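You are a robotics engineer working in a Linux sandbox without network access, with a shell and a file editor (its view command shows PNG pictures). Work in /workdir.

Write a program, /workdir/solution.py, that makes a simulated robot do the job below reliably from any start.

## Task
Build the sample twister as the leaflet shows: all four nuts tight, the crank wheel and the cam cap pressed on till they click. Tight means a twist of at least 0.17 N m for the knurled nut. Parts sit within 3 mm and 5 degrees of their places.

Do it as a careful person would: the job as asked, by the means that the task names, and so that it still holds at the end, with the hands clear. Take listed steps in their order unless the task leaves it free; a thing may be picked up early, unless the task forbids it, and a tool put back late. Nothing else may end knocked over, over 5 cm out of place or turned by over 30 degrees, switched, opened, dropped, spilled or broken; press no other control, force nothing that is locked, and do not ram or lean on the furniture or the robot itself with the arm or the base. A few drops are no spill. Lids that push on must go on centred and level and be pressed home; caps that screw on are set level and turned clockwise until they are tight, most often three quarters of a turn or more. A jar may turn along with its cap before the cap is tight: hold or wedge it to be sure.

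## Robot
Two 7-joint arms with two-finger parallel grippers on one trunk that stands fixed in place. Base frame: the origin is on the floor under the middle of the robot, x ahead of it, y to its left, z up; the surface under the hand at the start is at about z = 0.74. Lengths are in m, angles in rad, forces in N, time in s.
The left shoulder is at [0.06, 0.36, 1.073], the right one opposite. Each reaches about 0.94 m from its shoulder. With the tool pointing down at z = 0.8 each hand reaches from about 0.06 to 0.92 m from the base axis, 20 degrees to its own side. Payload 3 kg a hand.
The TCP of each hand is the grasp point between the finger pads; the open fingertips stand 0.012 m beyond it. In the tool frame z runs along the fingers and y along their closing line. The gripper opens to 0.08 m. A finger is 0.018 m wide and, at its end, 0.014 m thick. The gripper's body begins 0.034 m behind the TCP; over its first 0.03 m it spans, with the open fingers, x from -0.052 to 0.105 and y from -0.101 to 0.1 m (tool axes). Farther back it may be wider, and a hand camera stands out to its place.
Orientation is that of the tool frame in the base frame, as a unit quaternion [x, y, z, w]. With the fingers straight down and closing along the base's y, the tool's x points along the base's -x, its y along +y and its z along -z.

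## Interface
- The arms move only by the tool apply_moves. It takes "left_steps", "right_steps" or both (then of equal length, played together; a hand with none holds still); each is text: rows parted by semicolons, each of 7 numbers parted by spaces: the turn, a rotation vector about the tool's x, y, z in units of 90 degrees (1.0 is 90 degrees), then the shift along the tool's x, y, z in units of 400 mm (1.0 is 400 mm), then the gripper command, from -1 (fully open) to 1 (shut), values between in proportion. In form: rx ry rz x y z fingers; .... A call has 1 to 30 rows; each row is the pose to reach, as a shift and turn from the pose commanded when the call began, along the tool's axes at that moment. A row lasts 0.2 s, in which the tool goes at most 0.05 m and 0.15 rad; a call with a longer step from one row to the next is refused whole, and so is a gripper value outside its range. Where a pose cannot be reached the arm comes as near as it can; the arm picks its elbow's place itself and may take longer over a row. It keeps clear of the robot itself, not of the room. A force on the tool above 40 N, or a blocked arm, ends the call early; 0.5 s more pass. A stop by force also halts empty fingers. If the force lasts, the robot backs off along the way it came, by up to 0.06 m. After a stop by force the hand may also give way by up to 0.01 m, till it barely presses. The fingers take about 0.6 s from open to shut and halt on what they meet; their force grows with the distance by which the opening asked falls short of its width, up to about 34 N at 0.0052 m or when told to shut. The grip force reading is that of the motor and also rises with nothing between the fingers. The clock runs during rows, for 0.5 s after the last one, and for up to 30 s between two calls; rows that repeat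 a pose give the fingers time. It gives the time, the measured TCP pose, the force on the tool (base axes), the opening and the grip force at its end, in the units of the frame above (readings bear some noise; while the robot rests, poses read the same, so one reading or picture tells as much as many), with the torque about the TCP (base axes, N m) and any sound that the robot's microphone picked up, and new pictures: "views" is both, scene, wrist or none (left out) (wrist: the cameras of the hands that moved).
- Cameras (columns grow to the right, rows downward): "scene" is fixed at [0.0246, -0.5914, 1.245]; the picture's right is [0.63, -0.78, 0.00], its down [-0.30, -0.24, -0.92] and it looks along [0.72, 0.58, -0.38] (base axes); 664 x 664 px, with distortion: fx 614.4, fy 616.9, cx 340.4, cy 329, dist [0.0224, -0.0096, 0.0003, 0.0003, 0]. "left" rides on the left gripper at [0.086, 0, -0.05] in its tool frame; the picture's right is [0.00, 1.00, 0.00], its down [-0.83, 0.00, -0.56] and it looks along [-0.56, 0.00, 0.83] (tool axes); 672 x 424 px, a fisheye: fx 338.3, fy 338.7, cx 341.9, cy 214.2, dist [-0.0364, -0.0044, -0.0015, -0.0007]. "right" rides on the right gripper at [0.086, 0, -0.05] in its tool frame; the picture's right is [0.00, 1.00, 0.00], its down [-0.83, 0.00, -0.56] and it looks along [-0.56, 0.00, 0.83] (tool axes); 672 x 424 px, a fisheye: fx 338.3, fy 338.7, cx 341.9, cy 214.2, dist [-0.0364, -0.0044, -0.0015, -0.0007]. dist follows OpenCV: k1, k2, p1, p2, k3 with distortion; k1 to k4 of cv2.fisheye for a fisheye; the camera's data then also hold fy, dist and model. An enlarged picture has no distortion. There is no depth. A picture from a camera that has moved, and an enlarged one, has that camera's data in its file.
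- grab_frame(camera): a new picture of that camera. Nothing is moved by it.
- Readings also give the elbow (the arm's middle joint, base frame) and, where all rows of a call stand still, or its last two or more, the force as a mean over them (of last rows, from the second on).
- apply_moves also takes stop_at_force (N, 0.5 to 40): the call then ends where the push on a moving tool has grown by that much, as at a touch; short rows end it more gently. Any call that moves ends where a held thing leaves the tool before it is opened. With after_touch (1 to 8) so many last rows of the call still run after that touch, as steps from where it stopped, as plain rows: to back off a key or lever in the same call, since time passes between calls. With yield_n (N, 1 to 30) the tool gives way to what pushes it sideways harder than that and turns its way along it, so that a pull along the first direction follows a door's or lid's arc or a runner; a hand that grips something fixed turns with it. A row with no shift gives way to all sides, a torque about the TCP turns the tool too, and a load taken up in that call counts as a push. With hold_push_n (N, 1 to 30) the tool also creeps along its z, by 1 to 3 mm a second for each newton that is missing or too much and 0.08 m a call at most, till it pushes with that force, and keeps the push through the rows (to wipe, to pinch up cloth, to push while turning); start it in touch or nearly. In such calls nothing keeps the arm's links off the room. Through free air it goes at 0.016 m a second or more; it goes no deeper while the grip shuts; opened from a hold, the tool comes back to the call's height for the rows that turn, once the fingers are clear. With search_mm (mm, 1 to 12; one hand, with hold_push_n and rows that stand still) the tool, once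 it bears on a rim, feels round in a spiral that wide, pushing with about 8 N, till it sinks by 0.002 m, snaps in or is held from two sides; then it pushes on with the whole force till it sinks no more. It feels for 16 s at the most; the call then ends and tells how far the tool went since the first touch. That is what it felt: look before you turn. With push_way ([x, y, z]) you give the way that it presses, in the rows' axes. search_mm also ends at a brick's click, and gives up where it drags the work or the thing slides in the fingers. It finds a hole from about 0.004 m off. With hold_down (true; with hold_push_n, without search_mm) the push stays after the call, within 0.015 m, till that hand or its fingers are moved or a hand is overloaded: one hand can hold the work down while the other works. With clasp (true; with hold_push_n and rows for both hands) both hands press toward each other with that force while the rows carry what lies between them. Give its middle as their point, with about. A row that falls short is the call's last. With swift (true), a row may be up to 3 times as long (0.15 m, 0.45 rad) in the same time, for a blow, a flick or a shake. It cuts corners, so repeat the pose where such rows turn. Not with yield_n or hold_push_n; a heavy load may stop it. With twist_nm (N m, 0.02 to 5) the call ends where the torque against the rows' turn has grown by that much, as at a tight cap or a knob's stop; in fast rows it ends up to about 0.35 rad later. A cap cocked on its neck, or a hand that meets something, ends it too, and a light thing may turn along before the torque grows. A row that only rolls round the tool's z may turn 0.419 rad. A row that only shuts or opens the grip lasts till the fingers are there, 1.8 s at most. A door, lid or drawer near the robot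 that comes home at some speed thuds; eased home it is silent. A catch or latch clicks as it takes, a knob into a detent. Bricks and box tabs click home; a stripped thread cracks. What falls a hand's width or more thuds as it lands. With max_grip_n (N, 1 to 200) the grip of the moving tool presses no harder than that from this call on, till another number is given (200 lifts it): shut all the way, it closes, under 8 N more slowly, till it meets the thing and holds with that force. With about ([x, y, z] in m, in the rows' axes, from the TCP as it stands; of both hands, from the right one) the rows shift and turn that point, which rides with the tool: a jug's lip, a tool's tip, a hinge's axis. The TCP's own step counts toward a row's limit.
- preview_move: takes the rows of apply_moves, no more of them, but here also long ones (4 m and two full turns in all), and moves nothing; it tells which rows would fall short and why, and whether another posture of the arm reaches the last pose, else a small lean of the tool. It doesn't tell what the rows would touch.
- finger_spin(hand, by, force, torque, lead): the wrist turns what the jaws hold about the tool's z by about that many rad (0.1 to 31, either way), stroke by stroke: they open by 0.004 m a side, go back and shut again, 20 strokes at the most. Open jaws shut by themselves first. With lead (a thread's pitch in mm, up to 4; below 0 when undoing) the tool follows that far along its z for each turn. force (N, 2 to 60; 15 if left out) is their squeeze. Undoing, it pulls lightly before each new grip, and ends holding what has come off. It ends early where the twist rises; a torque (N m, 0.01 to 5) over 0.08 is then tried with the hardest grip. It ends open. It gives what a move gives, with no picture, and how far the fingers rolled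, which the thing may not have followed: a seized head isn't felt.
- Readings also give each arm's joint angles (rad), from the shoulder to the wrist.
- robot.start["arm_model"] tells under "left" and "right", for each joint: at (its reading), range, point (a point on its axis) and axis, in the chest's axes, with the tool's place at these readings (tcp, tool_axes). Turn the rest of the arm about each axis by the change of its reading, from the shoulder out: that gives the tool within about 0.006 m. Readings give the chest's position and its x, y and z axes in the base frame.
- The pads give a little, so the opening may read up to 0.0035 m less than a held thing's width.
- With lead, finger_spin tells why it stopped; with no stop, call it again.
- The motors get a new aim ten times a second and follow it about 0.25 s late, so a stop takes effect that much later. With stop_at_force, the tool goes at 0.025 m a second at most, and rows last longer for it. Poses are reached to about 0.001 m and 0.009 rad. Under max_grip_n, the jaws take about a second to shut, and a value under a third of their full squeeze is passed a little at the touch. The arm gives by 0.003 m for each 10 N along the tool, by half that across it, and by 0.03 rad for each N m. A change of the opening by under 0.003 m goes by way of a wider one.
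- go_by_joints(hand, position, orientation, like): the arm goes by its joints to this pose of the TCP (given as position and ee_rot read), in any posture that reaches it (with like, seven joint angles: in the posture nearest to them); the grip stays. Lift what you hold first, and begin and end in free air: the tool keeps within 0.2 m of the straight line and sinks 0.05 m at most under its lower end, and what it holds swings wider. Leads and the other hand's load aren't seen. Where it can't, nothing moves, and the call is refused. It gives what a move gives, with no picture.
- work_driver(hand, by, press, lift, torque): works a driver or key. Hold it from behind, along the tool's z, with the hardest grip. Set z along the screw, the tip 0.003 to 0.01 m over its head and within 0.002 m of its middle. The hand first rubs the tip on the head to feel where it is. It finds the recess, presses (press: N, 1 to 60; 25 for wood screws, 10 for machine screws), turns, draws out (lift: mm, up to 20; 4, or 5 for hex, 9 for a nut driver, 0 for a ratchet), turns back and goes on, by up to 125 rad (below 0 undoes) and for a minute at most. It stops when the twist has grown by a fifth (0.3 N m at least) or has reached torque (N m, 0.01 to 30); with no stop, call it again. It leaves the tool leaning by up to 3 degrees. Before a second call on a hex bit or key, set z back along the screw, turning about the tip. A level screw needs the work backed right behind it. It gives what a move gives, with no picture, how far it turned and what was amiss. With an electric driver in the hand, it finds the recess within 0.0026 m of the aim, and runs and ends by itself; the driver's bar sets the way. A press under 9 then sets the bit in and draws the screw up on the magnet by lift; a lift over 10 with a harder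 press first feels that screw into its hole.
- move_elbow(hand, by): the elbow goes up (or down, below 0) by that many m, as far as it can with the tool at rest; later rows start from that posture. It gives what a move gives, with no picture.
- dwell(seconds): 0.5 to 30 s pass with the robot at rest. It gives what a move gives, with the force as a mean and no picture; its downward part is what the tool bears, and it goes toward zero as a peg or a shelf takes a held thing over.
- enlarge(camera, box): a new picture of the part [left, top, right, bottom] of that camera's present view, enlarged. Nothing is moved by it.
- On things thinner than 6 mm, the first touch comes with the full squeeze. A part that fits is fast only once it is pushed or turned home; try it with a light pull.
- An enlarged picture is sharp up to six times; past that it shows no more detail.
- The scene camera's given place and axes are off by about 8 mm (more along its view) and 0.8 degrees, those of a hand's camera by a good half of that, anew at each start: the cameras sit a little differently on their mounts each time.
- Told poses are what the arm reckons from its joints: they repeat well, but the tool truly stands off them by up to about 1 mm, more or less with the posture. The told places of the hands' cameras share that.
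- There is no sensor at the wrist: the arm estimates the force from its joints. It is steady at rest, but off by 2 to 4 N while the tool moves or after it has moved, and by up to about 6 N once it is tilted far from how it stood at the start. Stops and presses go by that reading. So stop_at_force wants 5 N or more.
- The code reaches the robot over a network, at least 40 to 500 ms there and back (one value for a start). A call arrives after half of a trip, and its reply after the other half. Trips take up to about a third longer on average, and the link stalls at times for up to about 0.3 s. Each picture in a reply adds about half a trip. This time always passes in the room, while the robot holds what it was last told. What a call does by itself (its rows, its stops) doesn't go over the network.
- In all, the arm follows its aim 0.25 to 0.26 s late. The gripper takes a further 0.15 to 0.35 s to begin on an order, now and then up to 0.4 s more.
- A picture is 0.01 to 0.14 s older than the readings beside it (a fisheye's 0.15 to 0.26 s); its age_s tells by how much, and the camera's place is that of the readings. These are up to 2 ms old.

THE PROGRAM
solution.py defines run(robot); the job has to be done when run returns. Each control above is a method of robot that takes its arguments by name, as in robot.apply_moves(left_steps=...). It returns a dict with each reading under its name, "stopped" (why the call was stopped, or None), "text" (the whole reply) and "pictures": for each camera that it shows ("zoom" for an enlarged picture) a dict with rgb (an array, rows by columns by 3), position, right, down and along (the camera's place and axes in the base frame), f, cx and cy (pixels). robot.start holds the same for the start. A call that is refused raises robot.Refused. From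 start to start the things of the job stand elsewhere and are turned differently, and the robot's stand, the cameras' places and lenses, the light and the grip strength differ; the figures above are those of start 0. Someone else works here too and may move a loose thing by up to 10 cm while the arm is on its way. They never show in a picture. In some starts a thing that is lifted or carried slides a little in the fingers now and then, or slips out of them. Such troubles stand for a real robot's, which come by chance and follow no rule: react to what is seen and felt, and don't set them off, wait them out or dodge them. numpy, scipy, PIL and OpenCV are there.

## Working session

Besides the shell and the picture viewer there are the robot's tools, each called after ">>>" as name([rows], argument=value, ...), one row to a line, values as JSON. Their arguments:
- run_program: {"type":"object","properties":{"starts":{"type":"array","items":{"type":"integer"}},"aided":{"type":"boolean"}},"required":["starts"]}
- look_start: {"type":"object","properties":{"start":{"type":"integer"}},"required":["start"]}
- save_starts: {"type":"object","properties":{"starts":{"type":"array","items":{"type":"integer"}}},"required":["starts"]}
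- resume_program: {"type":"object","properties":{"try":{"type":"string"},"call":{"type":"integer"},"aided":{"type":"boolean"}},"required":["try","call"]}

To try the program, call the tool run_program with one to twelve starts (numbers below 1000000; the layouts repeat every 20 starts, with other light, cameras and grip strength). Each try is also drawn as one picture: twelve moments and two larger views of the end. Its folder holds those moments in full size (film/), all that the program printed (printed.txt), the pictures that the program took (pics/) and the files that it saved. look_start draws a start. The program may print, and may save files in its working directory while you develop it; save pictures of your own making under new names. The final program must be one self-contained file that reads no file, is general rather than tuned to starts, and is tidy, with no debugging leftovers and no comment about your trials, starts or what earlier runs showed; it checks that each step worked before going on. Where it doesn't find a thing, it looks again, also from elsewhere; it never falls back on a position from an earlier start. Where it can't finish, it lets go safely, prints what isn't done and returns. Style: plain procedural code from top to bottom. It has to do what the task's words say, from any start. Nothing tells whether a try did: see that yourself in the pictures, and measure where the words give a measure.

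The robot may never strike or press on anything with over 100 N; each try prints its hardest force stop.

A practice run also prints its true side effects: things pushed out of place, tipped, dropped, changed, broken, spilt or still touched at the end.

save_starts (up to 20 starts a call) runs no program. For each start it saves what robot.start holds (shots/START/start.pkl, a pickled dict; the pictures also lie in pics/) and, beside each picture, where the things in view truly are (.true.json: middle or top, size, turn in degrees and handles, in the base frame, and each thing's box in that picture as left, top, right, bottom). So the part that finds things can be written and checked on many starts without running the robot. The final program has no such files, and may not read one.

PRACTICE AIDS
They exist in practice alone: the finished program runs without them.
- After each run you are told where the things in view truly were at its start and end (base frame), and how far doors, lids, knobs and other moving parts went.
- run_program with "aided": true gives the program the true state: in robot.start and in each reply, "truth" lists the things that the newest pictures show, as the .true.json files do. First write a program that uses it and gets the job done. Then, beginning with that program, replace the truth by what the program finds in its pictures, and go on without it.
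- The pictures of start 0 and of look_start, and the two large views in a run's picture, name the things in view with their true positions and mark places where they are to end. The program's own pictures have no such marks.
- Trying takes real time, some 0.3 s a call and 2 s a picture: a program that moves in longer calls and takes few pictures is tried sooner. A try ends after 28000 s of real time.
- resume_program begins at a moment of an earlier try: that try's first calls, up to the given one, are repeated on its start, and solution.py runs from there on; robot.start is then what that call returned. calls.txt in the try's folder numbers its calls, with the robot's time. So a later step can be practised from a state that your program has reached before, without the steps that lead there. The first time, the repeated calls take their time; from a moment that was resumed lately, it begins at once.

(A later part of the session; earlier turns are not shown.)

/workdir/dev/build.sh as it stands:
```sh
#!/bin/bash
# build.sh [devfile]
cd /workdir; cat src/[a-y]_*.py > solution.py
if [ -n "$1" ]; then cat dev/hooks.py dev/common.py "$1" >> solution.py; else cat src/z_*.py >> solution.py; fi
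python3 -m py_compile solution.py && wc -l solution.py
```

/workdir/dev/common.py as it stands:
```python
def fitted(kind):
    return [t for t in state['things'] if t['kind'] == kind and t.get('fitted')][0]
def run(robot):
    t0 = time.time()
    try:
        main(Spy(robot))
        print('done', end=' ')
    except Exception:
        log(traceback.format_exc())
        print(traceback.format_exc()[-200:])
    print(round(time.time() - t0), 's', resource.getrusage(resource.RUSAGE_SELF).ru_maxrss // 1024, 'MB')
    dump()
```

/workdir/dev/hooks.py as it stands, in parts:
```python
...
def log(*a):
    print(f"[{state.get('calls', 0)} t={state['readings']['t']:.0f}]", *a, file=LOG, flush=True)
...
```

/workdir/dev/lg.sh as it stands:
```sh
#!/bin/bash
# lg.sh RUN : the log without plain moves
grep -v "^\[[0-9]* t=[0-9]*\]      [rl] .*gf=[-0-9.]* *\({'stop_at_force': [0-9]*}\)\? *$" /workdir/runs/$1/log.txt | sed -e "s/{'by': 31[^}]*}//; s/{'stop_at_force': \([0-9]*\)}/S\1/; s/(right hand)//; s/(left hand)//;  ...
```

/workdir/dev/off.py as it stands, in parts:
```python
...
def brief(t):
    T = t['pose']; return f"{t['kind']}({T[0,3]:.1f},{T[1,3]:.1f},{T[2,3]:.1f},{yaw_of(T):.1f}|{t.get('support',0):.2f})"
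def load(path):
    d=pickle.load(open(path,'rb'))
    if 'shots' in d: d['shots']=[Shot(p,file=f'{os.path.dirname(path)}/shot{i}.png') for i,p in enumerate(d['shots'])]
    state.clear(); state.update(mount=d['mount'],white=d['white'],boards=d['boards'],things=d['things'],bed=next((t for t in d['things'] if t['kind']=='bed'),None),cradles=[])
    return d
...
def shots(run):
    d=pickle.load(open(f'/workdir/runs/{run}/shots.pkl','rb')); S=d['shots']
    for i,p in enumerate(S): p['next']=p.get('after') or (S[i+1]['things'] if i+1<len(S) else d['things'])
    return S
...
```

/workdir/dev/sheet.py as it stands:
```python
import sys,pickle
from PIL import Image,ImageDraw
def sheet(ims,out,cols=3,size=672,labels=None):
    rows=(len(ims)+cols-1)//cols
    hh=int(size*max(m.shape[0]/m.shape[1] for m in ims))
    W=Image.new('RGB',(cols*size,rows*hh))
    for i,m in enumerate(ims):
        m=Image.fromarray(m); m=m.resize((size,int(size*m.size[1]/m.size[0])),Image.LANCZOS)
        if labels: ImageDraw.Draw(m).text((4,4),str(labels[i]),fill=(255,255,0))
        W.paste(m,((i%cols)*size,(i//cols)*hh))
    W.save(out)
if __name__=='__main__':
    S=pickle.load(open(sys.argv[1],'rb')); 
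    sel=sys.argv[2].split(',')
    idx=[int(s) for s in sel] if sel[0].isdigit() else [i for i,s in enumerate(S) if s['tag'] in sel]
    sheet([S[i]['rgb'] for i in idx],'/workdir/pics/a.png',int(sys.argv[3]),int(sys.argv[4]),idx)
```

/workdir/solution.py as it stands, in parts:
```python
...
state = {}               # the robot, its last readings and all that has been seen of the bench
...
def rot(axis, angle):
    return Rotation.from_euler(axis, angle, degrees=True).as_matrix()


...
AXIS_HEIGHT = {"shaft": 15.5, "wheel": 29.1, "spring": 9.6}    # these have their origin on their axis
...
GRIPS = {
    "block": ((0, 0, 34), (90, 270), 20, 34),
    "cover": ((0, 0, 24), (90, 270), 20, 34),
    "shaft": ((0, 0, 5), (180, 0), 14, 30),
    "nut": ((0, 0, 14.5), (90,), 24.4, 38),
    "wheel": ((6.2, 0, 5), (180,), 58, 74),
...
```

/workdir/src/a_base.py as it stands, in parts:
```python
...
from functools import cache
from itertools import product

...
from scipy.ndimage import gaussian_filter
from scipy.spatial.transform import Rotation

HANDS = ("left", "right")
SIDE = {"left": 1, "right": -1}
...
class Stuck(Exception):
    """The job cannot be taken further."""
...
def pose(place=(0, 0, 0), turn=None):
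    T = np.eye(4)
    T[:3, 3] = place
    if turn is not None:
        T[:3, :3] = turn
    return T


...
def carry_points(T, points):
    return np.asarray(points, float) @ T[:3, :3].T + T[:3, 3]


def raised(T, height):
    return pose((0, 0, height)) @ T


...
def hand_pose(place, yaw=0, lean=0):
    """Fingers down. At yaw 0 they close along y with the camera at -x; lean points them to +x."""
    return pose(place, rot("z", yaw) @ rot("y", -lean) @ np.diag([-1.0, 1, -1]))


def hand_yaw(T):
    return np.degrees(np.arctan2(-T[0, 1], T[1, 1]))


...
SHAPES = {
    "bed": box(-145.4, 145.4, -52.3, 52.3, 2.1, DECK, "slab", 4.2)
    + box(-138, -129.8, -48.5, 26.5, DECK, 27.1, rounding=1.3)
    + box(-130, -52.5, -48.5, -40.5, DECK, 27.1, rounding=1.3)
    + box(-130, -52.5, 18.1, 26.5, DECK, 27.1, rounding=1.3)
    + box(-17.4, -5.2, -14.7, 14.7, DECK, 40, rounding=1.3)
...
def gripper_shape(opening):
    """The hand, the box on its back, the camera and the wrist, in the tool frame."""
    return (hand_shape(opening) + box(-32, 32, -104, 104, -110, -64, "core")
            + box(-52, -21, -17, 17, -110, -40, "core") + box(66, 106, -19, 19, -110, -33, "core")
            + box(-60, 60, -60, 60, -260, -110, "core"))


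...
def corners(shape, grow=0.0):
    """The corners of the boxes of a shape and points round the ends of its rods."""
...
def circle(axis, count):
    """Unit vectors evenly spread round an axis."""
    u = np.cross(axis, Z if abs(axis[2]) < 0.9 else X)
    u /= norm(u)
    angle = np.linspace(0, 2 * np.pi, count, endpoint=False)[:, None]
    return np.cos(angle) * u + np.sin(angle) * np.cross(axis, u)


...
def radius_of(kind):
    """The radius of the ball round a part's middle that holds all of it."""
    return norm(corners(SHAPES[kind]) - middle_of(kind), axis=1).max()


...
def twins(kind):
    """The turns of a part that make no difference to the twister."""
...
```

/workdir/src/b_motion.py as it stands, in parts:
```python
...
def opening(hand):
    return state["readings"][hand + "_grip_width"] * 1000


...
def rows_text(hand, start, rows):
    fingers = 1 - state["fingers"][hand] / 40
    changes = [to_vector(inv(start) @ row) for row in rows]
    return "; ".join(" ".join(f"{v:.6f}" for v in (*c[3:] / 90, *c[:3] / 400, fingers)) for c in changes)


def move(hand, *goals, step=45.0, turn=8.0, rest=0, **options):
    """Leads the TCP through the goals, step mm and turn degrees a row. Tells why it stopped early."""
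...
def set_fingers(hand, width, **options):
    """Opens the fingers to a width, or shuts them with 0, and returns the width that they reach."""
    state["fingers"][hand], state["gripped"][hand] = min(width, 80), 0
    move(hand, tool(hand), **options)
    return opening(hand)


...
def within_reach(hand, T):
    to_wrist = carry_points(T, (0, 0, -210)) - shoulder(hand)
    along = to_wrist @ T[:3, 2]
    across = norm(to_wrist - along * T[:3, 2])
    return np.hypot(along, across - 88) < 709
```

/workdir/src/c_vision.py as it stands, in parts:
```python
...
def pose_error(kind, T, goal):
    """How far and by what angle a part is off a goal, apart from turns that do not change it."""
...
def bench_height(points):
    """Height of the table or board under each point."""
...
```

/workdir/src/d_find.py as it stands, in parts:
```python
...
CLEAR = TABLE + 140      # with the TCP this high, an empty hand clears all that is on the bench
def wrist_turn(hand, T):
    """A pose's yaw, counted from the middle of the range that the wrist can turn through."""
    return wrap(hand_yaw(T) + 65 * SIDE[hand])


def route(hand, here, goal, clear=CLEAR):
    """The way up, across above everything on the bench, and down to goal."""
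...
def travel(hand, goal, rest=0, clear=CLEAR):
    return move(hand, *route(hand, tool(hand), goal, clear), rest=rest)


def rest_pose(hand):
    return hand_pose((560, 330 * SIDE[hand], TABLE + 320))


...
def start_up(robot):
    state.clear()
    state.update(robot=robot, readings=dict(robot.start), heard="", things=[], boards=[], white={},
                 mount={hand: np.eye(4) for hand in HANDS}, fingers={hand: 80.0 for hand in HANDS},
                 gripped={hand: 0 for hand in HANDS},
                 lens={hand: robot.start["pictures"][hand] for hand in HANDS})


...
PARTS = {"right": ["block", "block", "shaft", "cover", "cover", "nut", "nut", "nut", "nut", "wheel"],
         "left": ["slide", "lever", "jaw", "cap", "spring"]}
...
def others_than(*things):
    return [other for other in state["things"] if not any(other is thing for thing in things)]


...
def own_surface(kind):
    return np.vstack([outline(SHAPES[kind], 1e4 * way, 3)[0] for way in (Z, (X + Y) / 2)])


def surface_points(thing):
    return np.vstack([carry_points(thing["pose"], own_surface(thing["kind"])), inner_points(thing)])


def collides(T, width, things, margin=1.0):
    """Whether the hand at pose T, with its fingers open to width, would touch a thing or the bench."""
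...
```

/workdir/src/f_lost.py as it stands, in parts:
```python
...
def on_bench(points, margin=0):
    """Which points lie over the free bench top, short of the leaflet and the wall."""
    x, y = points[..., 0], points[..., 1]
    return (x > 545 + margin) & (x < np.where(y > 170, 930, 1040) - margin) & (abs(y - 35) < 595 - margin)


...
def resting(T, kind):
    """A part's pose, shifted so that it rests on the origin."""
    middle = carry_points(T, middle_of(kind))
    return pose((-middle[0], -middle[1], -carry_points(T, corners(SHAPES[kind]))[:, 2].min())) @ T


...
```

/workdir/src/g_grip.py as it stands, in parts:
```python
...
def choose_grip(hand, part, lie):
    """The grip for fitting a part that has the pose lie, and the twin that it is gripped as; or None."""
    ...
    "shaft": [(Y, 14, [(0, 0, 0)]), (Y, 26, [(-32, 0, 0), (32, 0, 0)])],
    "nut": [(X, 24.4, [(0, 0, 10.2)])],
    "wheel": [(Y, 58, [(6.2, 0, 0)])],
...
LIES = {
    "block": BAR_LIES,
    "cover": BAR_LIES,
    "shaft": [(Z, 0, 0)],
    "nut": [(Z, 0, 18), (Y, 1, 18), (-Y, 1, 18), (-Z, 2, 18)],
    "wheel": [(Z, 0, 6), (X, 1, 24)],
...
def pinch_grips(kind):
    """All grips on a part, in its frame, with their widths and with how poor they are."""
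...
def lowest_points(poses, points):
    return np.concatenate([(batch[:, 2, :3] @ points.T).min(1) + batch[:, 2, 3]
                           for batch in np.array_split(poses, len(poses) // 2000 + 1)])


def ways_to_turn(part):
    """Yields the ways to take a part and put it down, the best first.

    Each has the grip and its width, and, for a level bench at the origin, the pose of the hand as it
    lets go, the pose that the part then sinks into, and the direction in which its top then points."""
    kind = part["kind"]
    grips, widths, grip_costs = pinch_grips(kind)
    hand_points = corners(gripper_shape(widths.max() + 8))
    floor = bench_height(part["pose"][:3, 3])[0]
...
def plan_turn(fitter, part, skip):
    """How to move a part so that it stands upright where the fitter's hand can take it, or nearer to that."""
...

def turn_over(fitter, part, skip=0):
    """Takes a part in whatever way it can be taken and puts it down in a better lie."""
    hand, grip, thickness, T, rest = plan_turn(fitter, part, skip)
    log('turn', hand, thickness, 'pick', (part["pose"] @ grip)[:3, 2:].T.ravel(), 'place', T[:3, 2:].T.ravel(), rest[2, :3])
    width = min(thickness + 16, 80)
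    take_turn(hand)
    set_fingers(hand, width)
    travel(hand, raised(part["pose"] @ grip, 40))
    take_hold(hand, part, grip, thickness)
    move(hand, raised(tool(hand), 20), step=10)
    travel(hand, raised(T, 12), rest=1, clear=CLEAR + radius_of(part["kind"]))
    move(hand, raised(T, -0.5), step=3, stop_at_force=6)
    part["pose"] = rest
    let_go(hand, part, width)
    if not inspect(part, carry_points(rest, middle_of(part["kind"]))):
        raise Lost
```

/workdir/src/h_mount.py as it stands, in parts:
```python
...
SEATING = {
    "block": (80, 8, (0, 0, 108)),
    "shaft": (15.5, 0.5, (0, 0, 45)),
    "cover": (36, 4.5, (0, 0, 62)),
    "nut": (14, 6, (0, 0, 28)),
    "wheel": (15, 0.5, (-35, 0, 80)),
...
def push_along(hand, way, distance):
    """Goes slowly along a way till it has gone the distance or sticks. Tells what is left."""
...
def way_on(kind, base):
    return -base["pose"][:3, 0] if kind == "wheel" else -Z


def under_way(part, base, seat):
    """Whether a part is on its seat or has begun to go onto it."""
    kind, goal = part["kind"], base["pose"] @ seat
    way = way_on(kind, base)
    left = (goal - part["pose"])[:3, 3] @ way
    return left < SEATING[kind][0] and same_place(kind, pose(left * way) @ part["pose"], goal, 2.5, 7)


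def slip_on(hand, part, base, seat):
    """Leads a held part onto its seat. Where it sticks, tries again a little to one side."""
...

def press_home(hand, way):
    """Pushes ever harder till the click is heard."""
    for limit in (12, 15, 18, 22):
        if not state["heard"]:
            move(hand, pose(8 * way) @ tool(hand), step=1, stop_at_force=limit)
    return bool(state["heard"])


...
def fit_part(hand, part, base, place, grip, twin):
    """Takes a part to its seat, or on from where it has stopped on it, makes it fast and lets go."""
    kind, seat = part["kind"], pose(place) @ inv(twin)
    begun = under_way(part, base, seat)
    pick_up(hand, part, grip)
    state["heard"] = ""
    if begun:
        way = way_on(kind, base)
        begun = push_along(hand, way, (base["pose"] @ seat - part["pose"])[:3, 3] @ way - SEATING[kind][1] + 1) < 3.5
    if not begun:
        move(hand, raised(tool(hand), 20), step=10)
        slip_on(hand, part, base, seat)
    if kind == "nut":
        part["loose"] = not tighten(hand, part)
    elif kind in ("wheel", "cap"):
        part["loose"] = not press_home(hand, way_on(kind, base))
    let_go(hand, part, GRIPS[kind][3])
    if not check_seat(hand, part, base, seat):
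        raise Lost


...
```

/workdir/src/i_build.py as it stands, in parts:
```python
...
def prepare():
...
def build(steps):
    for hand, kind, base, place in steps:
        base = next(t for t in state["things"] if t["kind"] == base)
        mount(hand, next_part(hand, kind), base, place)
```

```bash
cd /workdir; python3 - <<'E'
def sub(path, old, new):
    s=open(path).read(); assert old in s, (path, old[:60]); open(path,'w').write(s.replace(old,new,1))
sub('src/h_mount.py','''    if begun:
        way = way_on(kind, base)
        begun = push_along(hand, way, (base["pose"] @ seat - part["pose"])[:3, 3] @ way - SEATING[kind][1] + 1) < 3.5
    if not begun:
        move(hand, raised(tool(hand), 20), step=10)
        slip_on(hand, part, base, seat)
''','''    way = way_on(kind, base)
    if not begun or push_along(hand, way, (base["pose"] @ seat - part["pose"])[:3, 3] @ way - SEATING[kind][1] + 1) > 3.5:
        move(hand, pose(-20 * (way if begun else -Z)) @ tool(hand), step=10)
        slip_on(hand, part, base, seat)
''')
sub('src/h_mount.py','press_home(hand, way_on(kind, base))','press_home(hand, way)')
E
cat > dev/t5.py <<'E'
exec(open('/workdir/dev/off.py').read())
d=load('runs/018_start8/shots.pkl'); S=d['shots']
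state['things']=[dict(t) for t in S[17]['things']]; state['bed']=[t for t in state['things'] if t['kind']=='bed'][0]; print(brief(state['bed']))
state['cradles']=[surface_points(t)[::4] for t in state['things'] if t['kind'] in AXIS_HEIGHT]
def tool(h): return rest_pose(h)
def can_follow(h,g): return True
rng=np.random.default_rng(1)
for kind in sys.argv[1:] or GRIPS:
    h='right' if kind in PARTS['right'] else 'left'
    part=[t for t in state['things'] if t['kind']==kind][0]; home=part['pose']
    ups={'nut':[-Z,Y,(0,.72,.69)],'cap':[-Z,Y],'block':[-Z,X,Y],'cover':[-Z,X],'shaft':[(0.3,0,1)],'wheel':[X,(-.866,0,-.5)],'slide':[X,Y,-Y,(0,.4,-.9)],'spring':[X],'jaw':[Y,X],'lever':[(0,.3,1)]}[kind]
    for up in ups:
      for rep in range(2):
        R=Rotation.align_vectors([Z],[np.array(up,float)])[0].as_matrix()
        part['pose']=pose((800,-50 if h=='right' else 120,740),rot('z',rng.uniform(0,360)))@resting(pose(turn=R),kind)
        t0=time.time(); out=[]
        for i in range(5):
            if choose_grip(h,part,part['pose']): out.append('OK'); break
            try: hand,grip,th,T,rest=plan_turn(h,part,0)
            except Stuck: out.append('STUCK'); break
            P=part['pose']@grip; lean=lambda T: round(np.degrees(np.arccos(-T[2,2]))*np.sign(-T[2,0]))
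            out.append(f"{hand[0]} w{th:.0f} {lean(P)}@{hand_yaw(P):.0f}->{lean(T)}@{hand_yaw(T):.0f} res{pose_error('block',T@inv(grip),rest)[1]:.0f} ({T[0,3]:.0f},{T[1,3]:.0f})"); part['pose']=rest
        print(kind,up,' | '.join(out),f'{time.time()-t0:.1f}s')
    part['pose']=home
E
timeout 550 python3 dev/t5.py
```

```text
bed(646.4,38.5,740.7,-102.4|0.72)
block [-0. -0. -1.] r w20 30@94->-60@-90 res0 (770,-89) | l w20 48@-90->-42@90 res0 (770,-54) | OK 0.6s
block [-0. -0. -1.] r w20 30@72->-60@-90 res0 (770,-89) | l w20 42@-90->-48@90 res0 (770,-54) | OK 0.3s
block [1. 0. 0.] l w44 -36@142->54@-90 res0 (770,-67) | r w44 0@90->0@-0 res0 (770,-75) | r w20 -60@-90->30@-60 res0 (772,-78) | OK 2.5s
block [1. 0. 0.] r w44 -48@-108->42@-60 res0 (766,-68) | l w20 36@30->-54@90 res0 (770,-53) | OK 0.4s
block [0. 1. 0.] r w20 0@22->0@90 res0 (770,-87) | l w20 42@-90->-48@90 res0 (770,-54) | OK 1.9s
block [0. 1. 0.] r w20 0@62->0@90 res0 (770,-87) | l w20 42@-90->-48@90 res0 (770,-54) | OK 1.8s
cover [-0. -0. -1.] r w20 24@28->-60@-90 res6 (770,-80) | l w20 -60@90->24@-60 res6 (770,-75) | OK 0.8s
cover [-0. -0. -1.] r w20 0@-123->0@60 res0 (781,-56) | r w20 0@-120->0@30 res0 (751,-86) | r w20 0@30->0@30 res0 (751,-86) | r w20 0@30->0@30 res0 (751,-86) | r w20 0@30->0@30 res0 (751,-86) 3.1s
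cover [1. 0. 0.] l w22 -42@108->48@-60 res0 (766,-68) | l w20 42@30->-42@90 res6 (770,-40) | OK 0.6s
cover [1. 0. 0.] l w22 -48@100->42@-60 res0 (766,-68) | r w22 0@-60->0@60 res0 (770,-75) | l w20 -48@150->24@-90 res18 (770,-42) | OK 4.6s
shaft (0.3, 0, 1) STUCK 2.7s
shaft (0.3, 0, 1) STUCK 2.6s
nut [-0. -0. -1.] r w24 -6@-166->0@60 res6 (650,-465) | r w24 0@75->0@60 res0 (650,-465) | r w24 0@60->0@60 res0 (650,-465) | r w24 0@60->0@60 res0 (650,-465) | r w24 0@60->0@60 res0 (650,-465) 2.4s
nut [-0. -0. -1.] r w24 6@44->0@60 res6 (650,-465) | r w24 0@30->0@60 res0 (650,-465) | r w24 0@60->0@60 res0 (650,-465) | r w24 0@60->0@60 res0 (650,-465) | r w24 0@60->0@60 res0 (650,-465) 2.4s
nut [0. 1. 0.] r w24 -6@-161->-6@60 res0 (649,-467) | r w24 -48@-120->24@60 res18 (649,-466) | OK 0.4s
nut [0. 1. 0.] r w24 12@73->12@90 res0 (650,-463) | r w24 0@-90->0@60 res0 (649,-467) | r w24 -48@-120->24@60 res18 (649,-466) | OK 0.6s
nut (0, 0.72, 0.69) r w24 11@149->-42@150 res0 (644,-462) | OK 0.3s
nut (0, 0.72, 0.69) r w24 -8@-125->-48@150 res6 (649,-465) | OK 0.3s
wheel [1. 0. 0.] r w58 24@58->-60@150 res6 (654,-467) | OK 0.3s
wheel [1. 0. 0.] r w58 24@94->-60@150 res6 (654,-467) | OK 0.3s
wheel (-0.866, 0, -0.5) l w58 -37@103->24@-60 res0 (762,-61) | OK 0.4s
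wheel (-0.866, 0, -0.5) r w58 -32@-92->30@30 res0 (636,-473) | OK 0.3s
slide [1. 0. 0.] STUCK 3.3s
slide [1. 0. 0.] STUCK 2.8s
slide [0. 1. 0.] STUCK 2.4s
slide [0. 1. 0.] STUCK 2.6s
slide [-0. -1. -0.] STUCK 2.2s
slide [-0. -1. -0.] STUCK 2.4s
slide (0, 0.4, -0.9) STUCK 2.4s
slide (0, 0.4, -0.9) STUCK 1.9s
spring [1. 0. 0.] l w19 -54@-159->24@60 res12 (795,187) | OK 0.4s
spring [1. 0. 0.] l w19 -54@-153->24@60 res12 (795,187) | OK 0.4s
jaw [0. 1. 0.] l w50 -48@134->18@-150 res24 (762,274) | OK 0.2s
jaw [0. 1. 0.] l w50 -48@-170->18@-150 res24 (762,274) | OK 0.1s
jaw [1. 0. 0.] l w13 30@41->-48@-90 res12 (755,252) | OK 0.2s
jaw [1. 0. 0.] l w13 -60@150->24@-120 res6 (765,287) | OK 0.1s
lever (0, 0.3, 1) l w30 5@104->-6@-60 res6 (813,398) | OK 0.1s
lever (0, 0.3, 1) l w14 -23@100->0@-60 res6 (807,408) | OK 0.1s
cap [-0. -0. -1.] l w18 -48@150->24@90 res18 (800,186) | l w18 -42@90->24@60 res24 (798,191) | OK 0.7s
cap [-0. -0. -1.] l w18 -48@-173->24@90 res18 (800,186) | l w18 -42@90->24@60 res24 (798,191) | OK 0.6s
cap [0. 1. 0.] l w18 -42@141->24@60 res24 (798,191) | OK 0.2s
cap [0. 1. 0.] l w18 -42@-143->24@60 res24 (798,191) | OK 0.2s
```

```bash
cd /workdir; python3 - <<'E'
s=open('src/g_grip.py').read()
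s=s.replace('''    "nut": [(X, 24.4, [(0, 0, 10.2)])],''','''    "nut": [(X, 24.4, [(0, 0, 8.5), (0, 0, 11)])],''')
a=s.index('def ways_to_turn('); b=s.index('def turn_over(')
s=s[:a]+'''def ways_to_turn(kind, T, below=3):
    """Yields the ways to take a part that lies at T and to put it down, the best first.

    Each has the grip and its width; for a level bench at the origin, the hand's pose as it lets go and
    the pose that the part then sinks into; and the number of further moves, which is under below."""
    grips, widths, grip_costs = pinch_grips(kind)
    hand_points = corners(gripper_shape(widths.max() + 8))
    moves, ways = [], [np.zeros((0, 3))]
    for twin in twins(kind):
        picks = T @ twin @ grips
        usable = np.flatnonzero((picks[:, 2, 2] < -0.45) & (abs(picks[:, 2, 1]) < 0.6))
        usable = usable[lowest_points(picks[usable], hand_points) > bench_height(T[:3, 3])[0] + 1]
        pick_costs = grip_costs + 40 * picks[:, 2, 2] + 80 * abs(picks[:, 2, 1]) - 20 * twin[2, 2] * (kind == "wheel")
        for (up, further, most), axis in product(LIES[kind], (X, Y, Z)):
            chosen = usable[abs(grips[usable, :3, 1] @ axis) > 0.9]
            if further < below and up @ axis == 0 and len(chosen):
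                lie = pose(turn=np.array([axis, np.cross(up, axis), up]))
                for tilt in range(-most, most + 1, 6):
                    drop = resting(pose(turn=rot("x", tilt)) @ lie, kind)
                    places = drop @ grips[chosen]
                    good = (places[:, 2, 2] < -0.3) & (lowest_points(places, hand_points) > 2)
                    costs = 150 * further + 2 * abs(tilt) + pick_costs[chosen] + 40 * places[:, 2, 2]
                    ways.append(np.c_[costs, chosen, np.full(len(chosen), len(moves))][good])
                    moves.append((twin, drop, resting(lie, kind), further))
    ways = np.vstack(ways)
    for _, i, j in ways[np.argsort(ways[:, 0])].astype(int):
        twin, drop, lie, further = moves[j]
        yield twin @ grips[i], widths[i], drop @ grips[i], lie @ inv(twin), further


def free_spots(hand, taken):
    """The places with most room round them near the middle of the bench, the best first."""
    spots = np.array([(x, y * SIDE[hand], 0.0) for x in range(620, 831, 15) for y in range(-120, 481, 15)])
    spots[:, 2] = bench_height(spots)
    level = np.all([bench_height(spots + 30 * way) == spots[:, 2] for way in circle(Z, 8)], 0)
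    merit = np.minimum(taken.query(spots[:, :2])[0], 100) - 0.15 * norm(spots[:, :2] - (700, 150 * SIDE[hand]), axis=1)
    merit[~level | [not within_reach(hand, hand_pose(spot + (15, 0, 10))) for spot in spots]] = -np.inf
    chosen = []
    for _ in range(6):
        chosen.append(spots[merit.argmax()])
        merit[norm(spots - chosen[-1], axis=1) < 60] = -np.inf
    return chosen


def has_room(kind, T, taken):
    points = carry_points(T, np.vstack([own_surface(kind)[::3], corners(SHAPES[kind], 8)]))
    return np.ptp(bench_height(points)) == 0 and on_bench(points, 25).all() and taken.query(points[:, :2])[0].min() > 5


def hand_fits(hand, T, width, things):
    """Whether a hand can come straight down to T, and stays off the leaflet and the wall."""
    x, y, _ = carry_points(T, corners(gripper_shape(width))).T
    return (within_reach(hand, T) and not ((y > 620) | (y > 170) & (x > 925)).any()
            and not any(collides(raised(T, height), width, things) for height in (0, 12, 28)))


def can_go_on(fitter, part, T, further):
    """Whether a part that is put down at T can be taken for its next move."""
    if further == 0:
        return choose_grip(fitter, part, T) is not None
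    picks = [(T @ grip, thickness) for grip, thickness, *_ in islice(ways_to_turn(part["kind"], T, further), 0, 40, 2)]
    return any(pick[0, 2] > -0.3 and abs(wrist_turn(hand, pick)) < 160
               and hand_fits(hand, pick, min(thickness + 16, 80), others_than(part))
               for pick, thickness in picks for hand in HANDS)


def plan_turn(fitter, part, skip):
    """How to move a part so that it stands upright where the fitter's hand can take it, or nearer to that."""
    kind, others = part["kind"], others_than(part)
    taken = KDTree(np.vstack([surface_points(thing)[::3] for thing in others] + state["cradles"])[:, :2])
    frames = [(rank / 3, pose(spot, rot("z", yaw)))
              for rank, spot in enumerate(free_spots(fitter, taken)) for yaw in range(0, 360, 30)]
    deadline, tried, fits = time.process_time() + 120, set(), {}
    for grip, thickness, place, lie, further in ways_to_turn(kind, part["pose"]):
        pick, width = part["pose"] @ grip, min(thickness + 16, 80)
        for hand in (fitter, HANDS[fitter == "left"]):
            gist = hand, further, *np.round(5 * np.r_[pick[:3, 1], pick[:3, 2], place[:3, 2]])
            if gist in tried or time.process_time() > deadline:
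                continue
            if (hand, grip.tobytes()) not in fits:
                fits[hand, grip.tobytes()] = hand_fits(hand, pick, width, others + [part])
            if not fits[hand, grip.tobytes()]:
                continue
            tried.add(gist)
            way_there = route(hand, tool(hand), pick)
            if not can_follow(hand, way_there):
                continue
            costs = [rank + abs(wrist_turn(hand, T @ place)) / 150 - 2 * (T @ place)[0, 2] for rank, T in frames]
            for _, frame in (frames[i] for i in np.argsort(costs)):
                if (has_room(kind, frame @ lie, taken) and hand_fits(hand, frame @ place, width, others)
                        and can_go_on(fitter, part, frame @ lie, further)
                        and can_follow(hand, way_there + route(hand, pick, frame @ place, CLEAR + radius_of(kind)))):
                    if skip == 0:
                        return hand, grip, thickness, frame @ place, frame @ lie
                    skip -= 1
                    break
    raise Stuck(f"a {kind} lies where it cannot be taken")


'''+s[b:]
open('src/g_grip.py','w').write(s)
s=open('src/a_base.py').read()
s=s.replace("from itertools import product","from itertools import islice, product").replace("from scipy.spatial.transform","from scipy.spatial import KDTree\nfrom scipy.spatial.transform")
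open('src/a_base.py','w').write(s)
s=open('dev/t5.py').read()
s=s.replace("""pose((800,-50 if h=='right' else 120,740),rot('z',rng.uniform(0,360)))""","""pose((815,-30 if h=='right' else 120,740),rot('z',rng.uniform(0,360)))""")
open('dev/t5.py','w').write(s)
E
timeout 570 python3 dev/t5.py
```

```text
bed(646.4,38.5,740.7,-102.4|0.72)
block [-0. -0. -1.] l w20 -48@94->42@-60 res0 (763,-63) | r w20 30@120->-60@180 res0 (628,-450) | OK 0.5s
block [-0. -0. -1.] r w20 30@72->-60@120 res0 (643,-438) | r w20 42@120->-48@180 res0 (629,-450) | OK 0.4s
block [1. 0. 0.] r w44 -36@142->54@-0 res0 (642,-450) | r w20 30@-90->-60@180 res0 (628,-450) | OK 0.7s
block [1. 0. 0.] r w44 -48@-108->42@30 res0 (643,-454) | r w20 42@120->-48@180 res0 (629,-450) | OK 0.2s
block [0. 1. 0.] r w20 -6@-158->-6@60 res0 (776,-64) | r w20 30@60->-60@180 res0 (628,-450) | OK 1.9s
block [0. 1. 0.] r w20 -12@-118->-12@120 res0 (764,-64) | r w20 30@120->-60@180 res0 (628,-450) | OK 1.9s
cover [-0. -0. -1.] r w20 24@28->-66@120 res0 (647,-445) | r w20 36@120->-54@180 res0 (651,-450) | OK 0.4s
cover [-0. -0. -1.] r w20 24@57->-66@120 res0 (647,-445) | r w20 36@120->-54@180 res0 (651,-450) | OK 0.3s
cover [1. 0. 0.] l w22 -42@108->48@-60 res0 (766,-68) | r w20 36@30->-48@180 res6 (627,-450) | OK 0.4s
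cover [1. 0. 0.] l w22 -54@100->30@30 res6 (764,-79) | r w20 42@-60->-48@180 res0 (642,-450) | OK 2.1s
shaft (0.3, 0, 1) r w14 -15@96->12@30 res0 (763,-79) | OK 0.4s
shaft (0.3, 0, 1) r w14 -13@-166->-30@120 res0 (766,-67) | OK 0.1s
nut [-0. -0. -1.] r w24 -48@-121->24@30 res18 (703,-484) | r w24 18@-150->-54@-150 res18 (646,-452) | OK 1.4s
nut [-0. -0. -1.] r w24 -48@-91->24@30 res18 (703,-484) | r w24 18@-150->-54@-150 res18 (646,-452) | OK 1.8s
nut [0. 1. 0.] r w24 -12@-161->-12@90 res0 (650,-450) | r w24 -48@-90->24@30 res18 (649,-451) | OK 0.6s
nut [0. 1. 0.] r w24 -18@-107->-18@90 res0 (650,-449) | r w24 -48@-90->24@30 res18 (649,-451) | OK 0.7s
nut (0, 0.72, 0.69) r w24 -14@149->-54@-150 res0 (646,-453) | OK 0.5s
nut (0, 0.72, 0.69) r w24 -14@-125->-42@150 res18 (647,-449) | OK 0.5s
wheel [1. 0. 0.] r w58 18@73->-66@180 res6 (821,-480) | OK 0.3s
wheel [1. 0. 0.] r w58 18@64->-66@180 res6 (821,-480) | OK 0.3s
wheel (-0.866, 0, -0.5) l w58 -37@103->24@-60 res0 (762,-61) | OK 0.4s
wheel (-0.866, 0, -0.5) r w58 -32@-92->30@30 res0 (636,-458) | OK 0.3s
slide [1. 0. 0.] l w58 0@175->0@-60 res0 (803,130) | l w58 48@-60->-42@-150 res0 (776,121) | OK 0.7s
slide [1. 0. 0.] l w58 42@-7->-48@-120 res0 (786,111) | OK 0.1s
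slide [0. 1. 0.] l w52 30@-14->-60@180 res0 (658,339) | l w58 36@-90->-54@180 res0 (652,345) | OK 0.5s
slide [0. 1. 0.] l w75 -60@171->30@-30 res0 (664,354) | OK 0.1s
slide [-0. -1. -0.] l w75 0@105->0@-60 res0 (803,130) | l w75 42@-60->-48@-150 res0 (783,125) | OK 0.6s
slide [-0. -1. -0.] l w75 30@10->-60@180 res0 (663,345) | OK 0.1s
slide (0, 0.4, -0.9) l w58 47@58->-48@-120 res0 (668,325) | l w58 42@-120->-48@-120 res0 (786,111) | OK 0.4s
slide (0, 0.4, -0.9) l w58 42@-11->-54@-120 res0 (668,325) | l w58 42@-120->-48@-120 res0 (786,111) | OK 0.4s
spring [1. 0. 0.] l w19 -54@156->24@60 res12 (810,187) | OK 0.4s
spring [1. 0. 0.] l w19 -54@-168->24@60 res12 (810,187) | OK 0.3s
jaw [0. 1. 0.] l w50 -48@134->24@60 res18 (811,188) | OK 0.2s
jaw [0. 1. 0.] l w50 -48@-170->24@60 res18 (811,188) | OK 0.1s
jaw [1. 0. 0.] l w13 36@41->-48@-150 res6 (802,187) | OK 0.1s
jaw [1. 0. 0.] l w13 -60@150->24@60 res6 (790,118) | OK 0.1s
lever (0, 0.3, 1) l w30 -5@-76->6@-60 res6 (787,157) | OK 0.1s
lever (0, 0.3, 1) l w14 -23@100->0@-60 res6 (807,123) | OK 0.1s
cap [-0. -0. -1.] l w18 -48@120->24@-90 res18 (770,69) | l w18 0@-90->0@-120 res0 (815,195) | l w18 24@60->-48@-150 res18 (811,193) | OK 3.7s/workdir/dev/t5.py:21: RuntimeWarning: invalid value encountered in arccos
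  P=part['pose']@grip; lean=lambda T: round(np.degrees(np.arccos(-T[2,2]))*np.sign(-T[2,0]))
Traceback (most recent call last):
  File "/workdir/dev/t5.py", line 22, in <module>
    out.append(f"{hand[0]} w{th:.0f} {lean(P)}@{hand_yaw(P):.0f}->{lean(T)}@{hand_yaw(T):.0f} res{pose_error('block',T@inv(grip),rest)[1]:.0f} ({T[0,3]:.0f},{T[1,3]:.0f})"); part['pose']=rest
                                      ~~~~^^^
  File "/workdir/dev/t5.py", line 21, in <lambda>
    P=part['pose']@grip; lean=lambda T: round(np.degrees(np.arccos(-T[2,2]))*np.sign(-T[2,0]))
                                        ~~~~~^^^^^^^^^^^^^^^^^^^^^^^^^^^^^^^^^^^^^^^^^^^^^^^^^
ValueError: cannot convert float NaN to integer
```

```bash
cd /workdir; cat > dev/lab.py <<'E'
def tighten(hand, part): return True
SEATING['nut'] = (8, 0, (0, 0, 22))
STEPS = [(h, k, b, (p[0], p[1], 88) if k == 'nut' else p) for h, k, b, p in STEPS]
_sight = sight
RNG = np.random.default_rng(int(time.time() * 1000) % 100000)
def sight(hand, part, base, seat):
    if not part.get('dropped') and RNG.random() < SHARE:
        part['dropped'] = True
        hover = base["pose"] @ pose(SEATING[part["kind"]][2]) @ seat @ inv(part["held"])
        way = route(hand, tool(hand), hover); share = RNG.uniform(0, 1.2)
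        place = way[0][:3, 3] + min(share, 1) * (way[-2] - way[0])[:3, 3]
        travel(hand, hand_pose(place, hand_yaw(tool(hand)), RNG.uniform(-LEAN, LEAN)))
        log('DROP', part['kind'], place)
        set_fingers(hand, opening(hand) + 8); move(hand, tool(hand), rest=4); state['gripped'][hand] = 10
        raise Lost
    _sight(hand, part, base, seat)
_follow_ok = can_follow
def can_follow(hand, goals):
    state['calls'] += 1
    try: r = state["robot"].preview_move(**{hand + "_steps": rows_text(hand, tool(hand), goals)})
    except state['robot'].Refused as e: log('preview refused', e); return False
    T = goals[-1]; ok = "every row is in reach" in r["text"]
    log('preview', hand, len(goals), T[:3, 3].round(), T[:3, 2], round(hand_yaw(T)), r['text'][:200].replace('\n', ' '))
    return ok
SHARE, LEAN = 0.7, 25
def main(robot):
    start_up(robot)
    prepare()
    for step in STEPS:
        try: build([step])
        except Stuck as e:
            log('STUCK', e); print('STUCK', e); 
            for h in HANDS: set_fingers(h, 60)
            break
E
dev/build.sh dev/lab.py; free -m | head -2
```

```text
1844 solution.py
               total        used        free      shared  buff/cache   available
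Mem:            3984         355        3422          13         426        3629
```

>>> run_program(starts=[2,7,10,12], aided=true)

```text
start 2: the program ran to its end; ended at 226 s after 114 calls; force stops 0; side effects: none; picture: runs/019_start2/film.png
truly, at the start (base frame, m): twister bed middle [0.844, 0.057, 0.788], turned -91.0 degrees; bearing block middle [0.721, -0.185, 0.771], turned -90.0 degrees; bearing cover middle [0.828, -0.185, 0.76], turned -90.0 degrees; bearing block middle [0.721, -0.24, 0.771], turned -90.0 degrees; bearing cover middle [0.828, -0.24, 0.76], turned -90.0 degrees; twister shaft middle [0.631, -0.26, 0.764], turned 0.0 degrees; tailstock slide middle [0.668, 0.291, 0.781], turned -90.0 degrees; tailstock spring middle [0.658, 0.416, 0.759], turned -180.0 degrees; brass jaw middle [0.758, 0.292, 0.757], turned -90.0 degrees; cam lever middle [0.792, 0.407, 0.756], turned -90.0 degrees; knurled nut middle [0.846, -0.305, 0.757], turned -90.0 degrees; knurled nut middle [0.794, -0.305, 0.757], turned -90.0 degrees; knurled nut middle [0.846, -0.365, 0.757], turned -90.0 degrees; knurled nut middle [0.731, -0.305, 0.757], turned -90.0 degrees; red crank wheel middle [0.749, -0.383, 0.778], turned 180.0 degrees; black cam cap middle [0.833, 0.292, 0.757], turned -90.0 degrees
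truly, at the end (base frame, m): twister bed middle [0.645, 0.021, 0.788], turned -90.0 degrees; bearing block middle [0.679, -0.149, 0.756], turned -90.0 degrees; bearing cover middle [0.828, -0.185, 0.76], turned -90.0 degrees; bearing block middle [0.721, -0.24, 0.771], turned -90.0 degrees; bearing cover middle [0.828, -0.24, 0.76], turned -90.0 degrees; twister shaft middle [0.631, -0.26, 0.764], turned 0.0 degrees; tailstock slide middle [0.668, 0.291, 0.781], turned -90.0 degrees; tailstock spring middle [0.658, 0.416, 0.759], turned -180.0 degrees; brass jaw middle [0.758, 0.292, 0.757], turned -90.0 degrees; cam lever middle [0.792, 0.407, 0.756], turned -90.0 degrees; knurled nut middle [0.846, -0.305, 0.757], turned -90.0 degrees; knurled nut middle [0.794, -0.305, 0.757], turned -90.0 degrees; knurled nut middle [0.846, -0.365, 0.757], turned -90.0 degrees; knurled nut middle [0.731, -0.305, 0.757], turned -90.0 degrees; red crank wheel middle [0.749, -0.383, 0.778], turned 180.0 degrees; black cam cap middle [0.833, 0.292, 0.757], turned -90.0 degrees
STUCK a block lies where it cannot be taken
done 210 s 220 MB

start 7: the program ran to its end; ended at 317 s after 155 calls; force stops 0; side effects: none; picture: runs/019_start7/film.png
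truly, at the start (base frame, m): twister bed middle [0.863, 0.033, 0.788], turned -95.0 degrees; bearing block middle [0.716, -0.186, 0.771], turned -89.0 degrees; bearing cover middle [0.823, -0.184, 0.76], turned -89.0 degrees; bearing block middle [0.717, -0.241, 0.771], turned -89.0 degrees; bearing cover middle [0.824, -0.239, 0.76], turned -89.0 degrees; twister shaft middle [0.628, -0.263, 0.764], turned 1.0 degrees; tailstock slide middle [0.658, 0.283, 0.781], turned -87.0 degrees; tailstock spring middle [0.642, 0.407, 0.759], turned -177.0 degrees; brass jaw middle [0.748, 0.288, 0.757], turned -87.0 degrees; cam lever middle [0.776, 0.405, 0.756], turned -87.0 degrees; knurled nut middle [0.844, -0.304, 0.757], turned -89.0 degrees; knurled nut middle [0.792, -0.305, 0.757], turned -89.0 degrees; knurled nut middle [0.845, -0.364, 0.757], turned -89.0 degrees; knurled nut middle [0.729, -0.306, 0.757], turned -89.0 degrees; red crank wheel middle [0.749, -0.384, 0.778], turned -179.0 degrees; black cam cap middle [0.823, 0.292, 0.757], turned -87.0 degrees
truly, at the end (base frame, m): twister bed middle [0.66, 0.031, 0.788], turned -97.0 degrees; bearing block middle [0.652, -0.028, 0.778], turned 83.0 degrees; bearing cover middle [0.823, -0.184, 0.76], turned -89.0 degrees; bearing block middle [0.65, -0.142, 0.758], turned 91.0 degrees; bearing cover middle [0.824, -0.239, 0.76], turned -89.0 degrees; twister shaft middle [0.628, -0.263, 0.764], turned -179.0 degrees; tailstock slide middle [0.658, 0.283, 0.781], turned -87.0 degrees; tailstock spring middle [0.642, 0.407, 0.759], turned -177.0 degrees; brass jaw middle [0.748, 0.288, 0.757], turned -87.0 degrees; cam lever middle [0.776, 0.405, 0.756], turned -87.0 degrees; knurled nut middle [0.844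, -0.304, 0.757], turned -89.0 degrees; knurled nut middle [0.792, -0.305, 0.757], turned -89.0 degrees; knurled nut middle [0.845, -0.364, 0.757], turned -89.0 degrees; knurled nut middle [0.729, -0.306, 0.757], turned -89.0 degrees; red crank wheel middle [0.749, -0.384, 0.778], turned -179.0 degrees; black cam cap middle [0.823, 0.292, 0.757], turned -87.0 degrees
STUCK a block lies where it cannot be taken
done 273 s 222 MB

start 10: the program ran to its end; ended at 1265 s after 677 calls; force stops 2, the hardest at 41 N; side effects: none; picture: runs/019_start10/film.png
truly, at the start (base frame, m): twister bed middle [0.85, 0.029, 0.788], turned -77.0 degrees; bearing block middle [0.712, -0.195, 0.771], turned -88.0 degrees; bearing cover middle [0.819, -0.191, 0.76], turned -88.0 degrees; bearing block middle [0.714, -0.25, 0.771], turned -88.0 degrees; bearing cover middle [0.821, -0.246, 0.76], turned -88.0 degrees; twister shaft middle [0.625, -0.273, 0.764], turned 2.0 degrees; tailstock slide middle [0.661, 0.299, 0.781], turned -91.0 degrees; tailstock spring middle [0.654, 0.424, 0.759], turned 179.0 degrees; brass jaw middle [0.751, 0.297, 0.757], turned -91.0 degrees; cam lever middle [0.788, 0.411, 0.756], turned -91.0 degrees; knurled nut middle [0.842, -0.31, 0.757], turned -88.0 degrees; knurled nut middle [0.79, -0.312, 0.757], turned -88.0 degrees; knurled nut middle [0.844, -0.37, 0.757], turned -88.0 degrees; knurled nut middle [0.727, -0.315, 0.757], turned -88.0 degrees; red crank wheel middle [0.748, -0.392, 0.778], turned -178.0 degrees; black cam cap middle [0.826, 0.295, 0.757], turned -91.0 degrees
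truly, at the end (base frame, m): twister bed middle [0.645, 0.036, 0.788], turned -94.0 degrees; bearing block middle [0.64, -0.024, 0.778], turned 85.0 degrees; bearing cover middle [0.64, -0.024, 0.811], turned 85.0 degrees; bearing block middle [0.635, -0.089, 0.778], turned 86.0 degrees; bearing cover middle [0.635, -0.089, 0.811], turned -94.0 degrees; twister shaft middle [0.638, -0.049, 0.8], turned -4.0 degrees; tailstock slide middle [0.661, 0.299, 0.781], turned -91.0 degrees; tailstock spring middle [0.654, 0.424, 0.759], turned 179.0 degrees; brass jaw middle [0.751, 0.297, 0.757], turned -91.0 degrees; cam lever middle [0.788, 0.411, 0.756], turned -91.0 degrees; knurled nut middle [0.665, -0.091, 0.836], turned -116.0 degrees; knurled nut middle [0.61, -0.022, 0.836], turned -27.0 degrees; knurled nut middle [0.608, -0.084, 0.839], turned -77.0 degrees; knurled nut middle [0.67, -0.026, 0.836], turned -73.0 degrees; red crank wheel middle [0.748, -0.392, 0.778], turned -178.0 degrees; black cam cap middle [0.826, 0.295, 0.757], turned -91.0 degrees
STUCK a nut is not to be found
done 1063 s 235 MB

start 12: the program ran to its end; ended at 1823 s after 1072 calls; force stops 2, the hardest at 40 N; side effects: none; picture: runs/019_start12/film.png
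truly, at the start (base frame, m): twister bed middle [0.818, 0.041, 0.788], turned -79.0 degrees; bearing block middle [0.711, -0.175, 0.771], turned -90.0 degrees; bearing cover middle [0.818, -0.174, 0.76], turned -90.0 degrees; bearing block middle [0.712, -0.23, 0.771], turned -90.0 degrees; bearing cover middle [0.819, -0.229, 0.76], turned -90.0 degrees; twister shaft middle [0.622, -0.25, 0.764], turned 0.0 degrees; tailstock slide middle [0.654, 0.289, 0.781], turned -88.0 degrees; tailstock spring middle [0.642, 0.414, 0.759], turned -178.0 degrees; brass jaw middle [0.744, 0.292, 0.757], turned -88.0 degrees; cam lever middle [0.776, 0.408, 0.756], turned -88.0 degrees; knurled nut middle [0.837, -0.294, 0.757], turned -90.0 degrees; knurled nut middle [0.785, -0.294, 0.757], turned -90.0 degrees; knurled nut middle [0.838, -0.354, 0.757], turned -90.0 degrees; knurled nut middle [0.722, -0.295, 0.757], turned -90.0 degrees; red crank wheel middle [0.741, -0.372, 0.778], turned -180.0 degrees; black cam cap middle [0.819, 0.294, 0.757], turned -88.0 degrees
truly, at the end (base frame, m): twister bed middle [0.646, 0.031, 0.788], turned -94.0 degrees; bearing block middle [0.642, -0.029, 0.778], turned -94.0 degrees; bearing cover middle [0.642, -0.029, 0.811], turned -94.0 degrees; bearing block middle [0.638, -0.094, 0.778], turned 86.0 degrees; bearing cover middle [0.639, -0.094, 0.811], turned -94.0 degrees; twister shaft middle [0.641, -0.053, 0.8], turned -3.0 degrees; tailstock slide middle [0.642, 0.124, 0.788], turned -94.0 degrees; tailstock spring middle [0.648, 0.068, 0.775], turned 169.0 degrees; brass jaw middle [0.744, 0.292, 0.757], turned -88.0 degrees; cam lever middle [0.776, 0.408, 0.756], turned -88.0 degrees; knurled nut middle [0.669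, -0.096, 0.836], turned -89.0 degrees; knurled nut middle [0.613, -0.027, 0.836], turned -95.0 degrees; knurled nut middle [0.609, -0.092, 0.836], turned -71.0 degrees; knurled nut middle [0.673, -0.031, 0.836], turned -161.0 degrees; red crank wheel middle [0.635, -0.145, 0.8], turned 176.0 degrees; black cam cap middle [0.819, 0.294, 0.757], turned -88.0 degrees
STUCK a spring is not to be found
done 1607 s 258 MB
```

```bash
cd /workdir; for k in 2 7; do echo "== $k"; dev/lg.sh 019_start$k 190 | grep -v "picture" | sed -n '/=====/,$p' | head -48; done
```

```text
== 2
[70 t=152] ===== block
[73 t=160] close block(721.0,-184.7,749.3,89.8|0.92)
[77 t=165] LOST block
[78 t=166] r [ 721.2 -184.5 804.1] yaw=-0.3 F=[-0.8, 1.4, -2.6] w=0.0 gf=15.1 row 1 : the held thing left the tool; the commanded pose i
[84 t=176] spots [ 721. -184.7 760. ] [array([ 722.51, -186.3 , 771.51]), array([ 779.94, -203.5 , 755.65])]
[90 t=185] inspect [ 722.51 -186.3 771.51] ('block(720.8,-185.3,749.2,-90.7|0.95)', np.float32(0.94), array([ 0., -0., 1.]))
[93 t=191] close block(720.9,-184.7,749.3,-90.7|0.91)
[98 t=198] DROP block [ 681.31 -108.48 889.96]
[99 t=200] r [ 680. -108.5 890.6] yaw=-0.3 F=[-2.1, 0.7, -1.0] w=27.8 gf=0.0 {'heard': 'thud'} 
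[100 t=201] LOST block
[101 t=204] TRUTH block(679, -149, 756) y-90 t76
[106 t=211] spots [ 680. -108.6 760. ] [array([ 677.28, -148.28, 763.91]), array([ 643.61, -126.43, 818.56])]
[112 t=219] inspect [ 677.28 -148.28 763.91] ('block(676.8,-127.9,750.9,94.9|0.92)', np.float32(0.92), array([0.97, 0.03, 0.25]))
[112 t=219] STUCK a block lies where it cannot be taken
== 7
[73 t=166] ===== block
[76 t=174] close block(716.2,-186.0,749.3,91.1|0.90)
[81 t=182] DROP block [666.94 -64.97 894.34]
[83 t=185] LOST block
[84 t=188] TRUTH block(676, -66, 778) y-88 t0
[89 t=196] spots [667.2 -64.8 760. ] [array([676.55, -68.16, 786.84]), array([650.21, -48.04, 838.22])]
[95 t=205] inspect [676.55 -68.16 786.84] ('block(676.4,-65.5,755.5,91.4|0.91)', np.float32(0.9), array([0., 0., 1.]))
[96 t=205] preview right 4 [710. -65. 791.] [-0. 0. -1.] -179 every row is in reach
[97 t=205] preview right 8 [ 768. -119. 776.] [-0. -0. -1.] 60 every row is in reach
[97 t=205] turn right 20 pick [ -0. 0. -1. 710.41 -64.7 791.42] place [ -0. -0. -1. 768. -119.44 776. ] [0. 0. 1.]
[108 t=232] TRUTH block(786, -89, 762) y149 t0
[113 t=240] inspect [785. -90. 762.] ('block(786.2,-89.0,739.7,149.4|0.94)', np.float32(0.94), array([-0., 0., 1.]))
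[116 t=248] close block(786.0,-89.1,740.1,149.3|0.96)
[121 t=258] TRUTH block(652, -28, 886) y83 t0
[122 t=258] sight block(651.8,-28.0,864.8,82.6|0.96) bed(659.5,31.3,740.1,-97.4|0.72) slid [ 0.06 -0.19 0.23 0.14 0.22 0.06] base [ 0.45 -0.42 -0.72 -0.22 -0.12 -0.01]
[128 t=272] left -0.4 off aim [-0.38 0.64 0.37 0.41 0.05 0.04]
[130 t=275] TRUTH block(652, -28, 778) y83 t0
[131 t=275] check block(652.0,-27.8,756.1,82.6|0.94) bed(659.9,31.6,740.6,-97.5|0.89) [ 0.02 0.07 -0.43 -0.15 0.22 0.12]
[131 t=275] ===== block
[134 t=279] close block(717.4,-241.4,749.1,91.1|0.87)
[139 t=288] DROP block [643.62 -92.52 898.21]
[141 t=292] LOST block
[142 t=295] TRUTH block(650, -142, 758) y91 t112; shaft(628, -263, 764) y-179 t90
[147 t=302] spots [643.9 -92.4 760. ] [array([ 650.48, -142.15, 762.2 ]), array([631.9 , -85.05, 830.52])]
[153 t=312] inspect [ 650.48 -142.15 762.2 ] ('block(649.0,-121.9,765.5,91.1|0.94)', np.float32(0.93), array([ 0.93, -0. , -0.37]))
[153 t=312] STUCK a block lies where it cannot be taken
```

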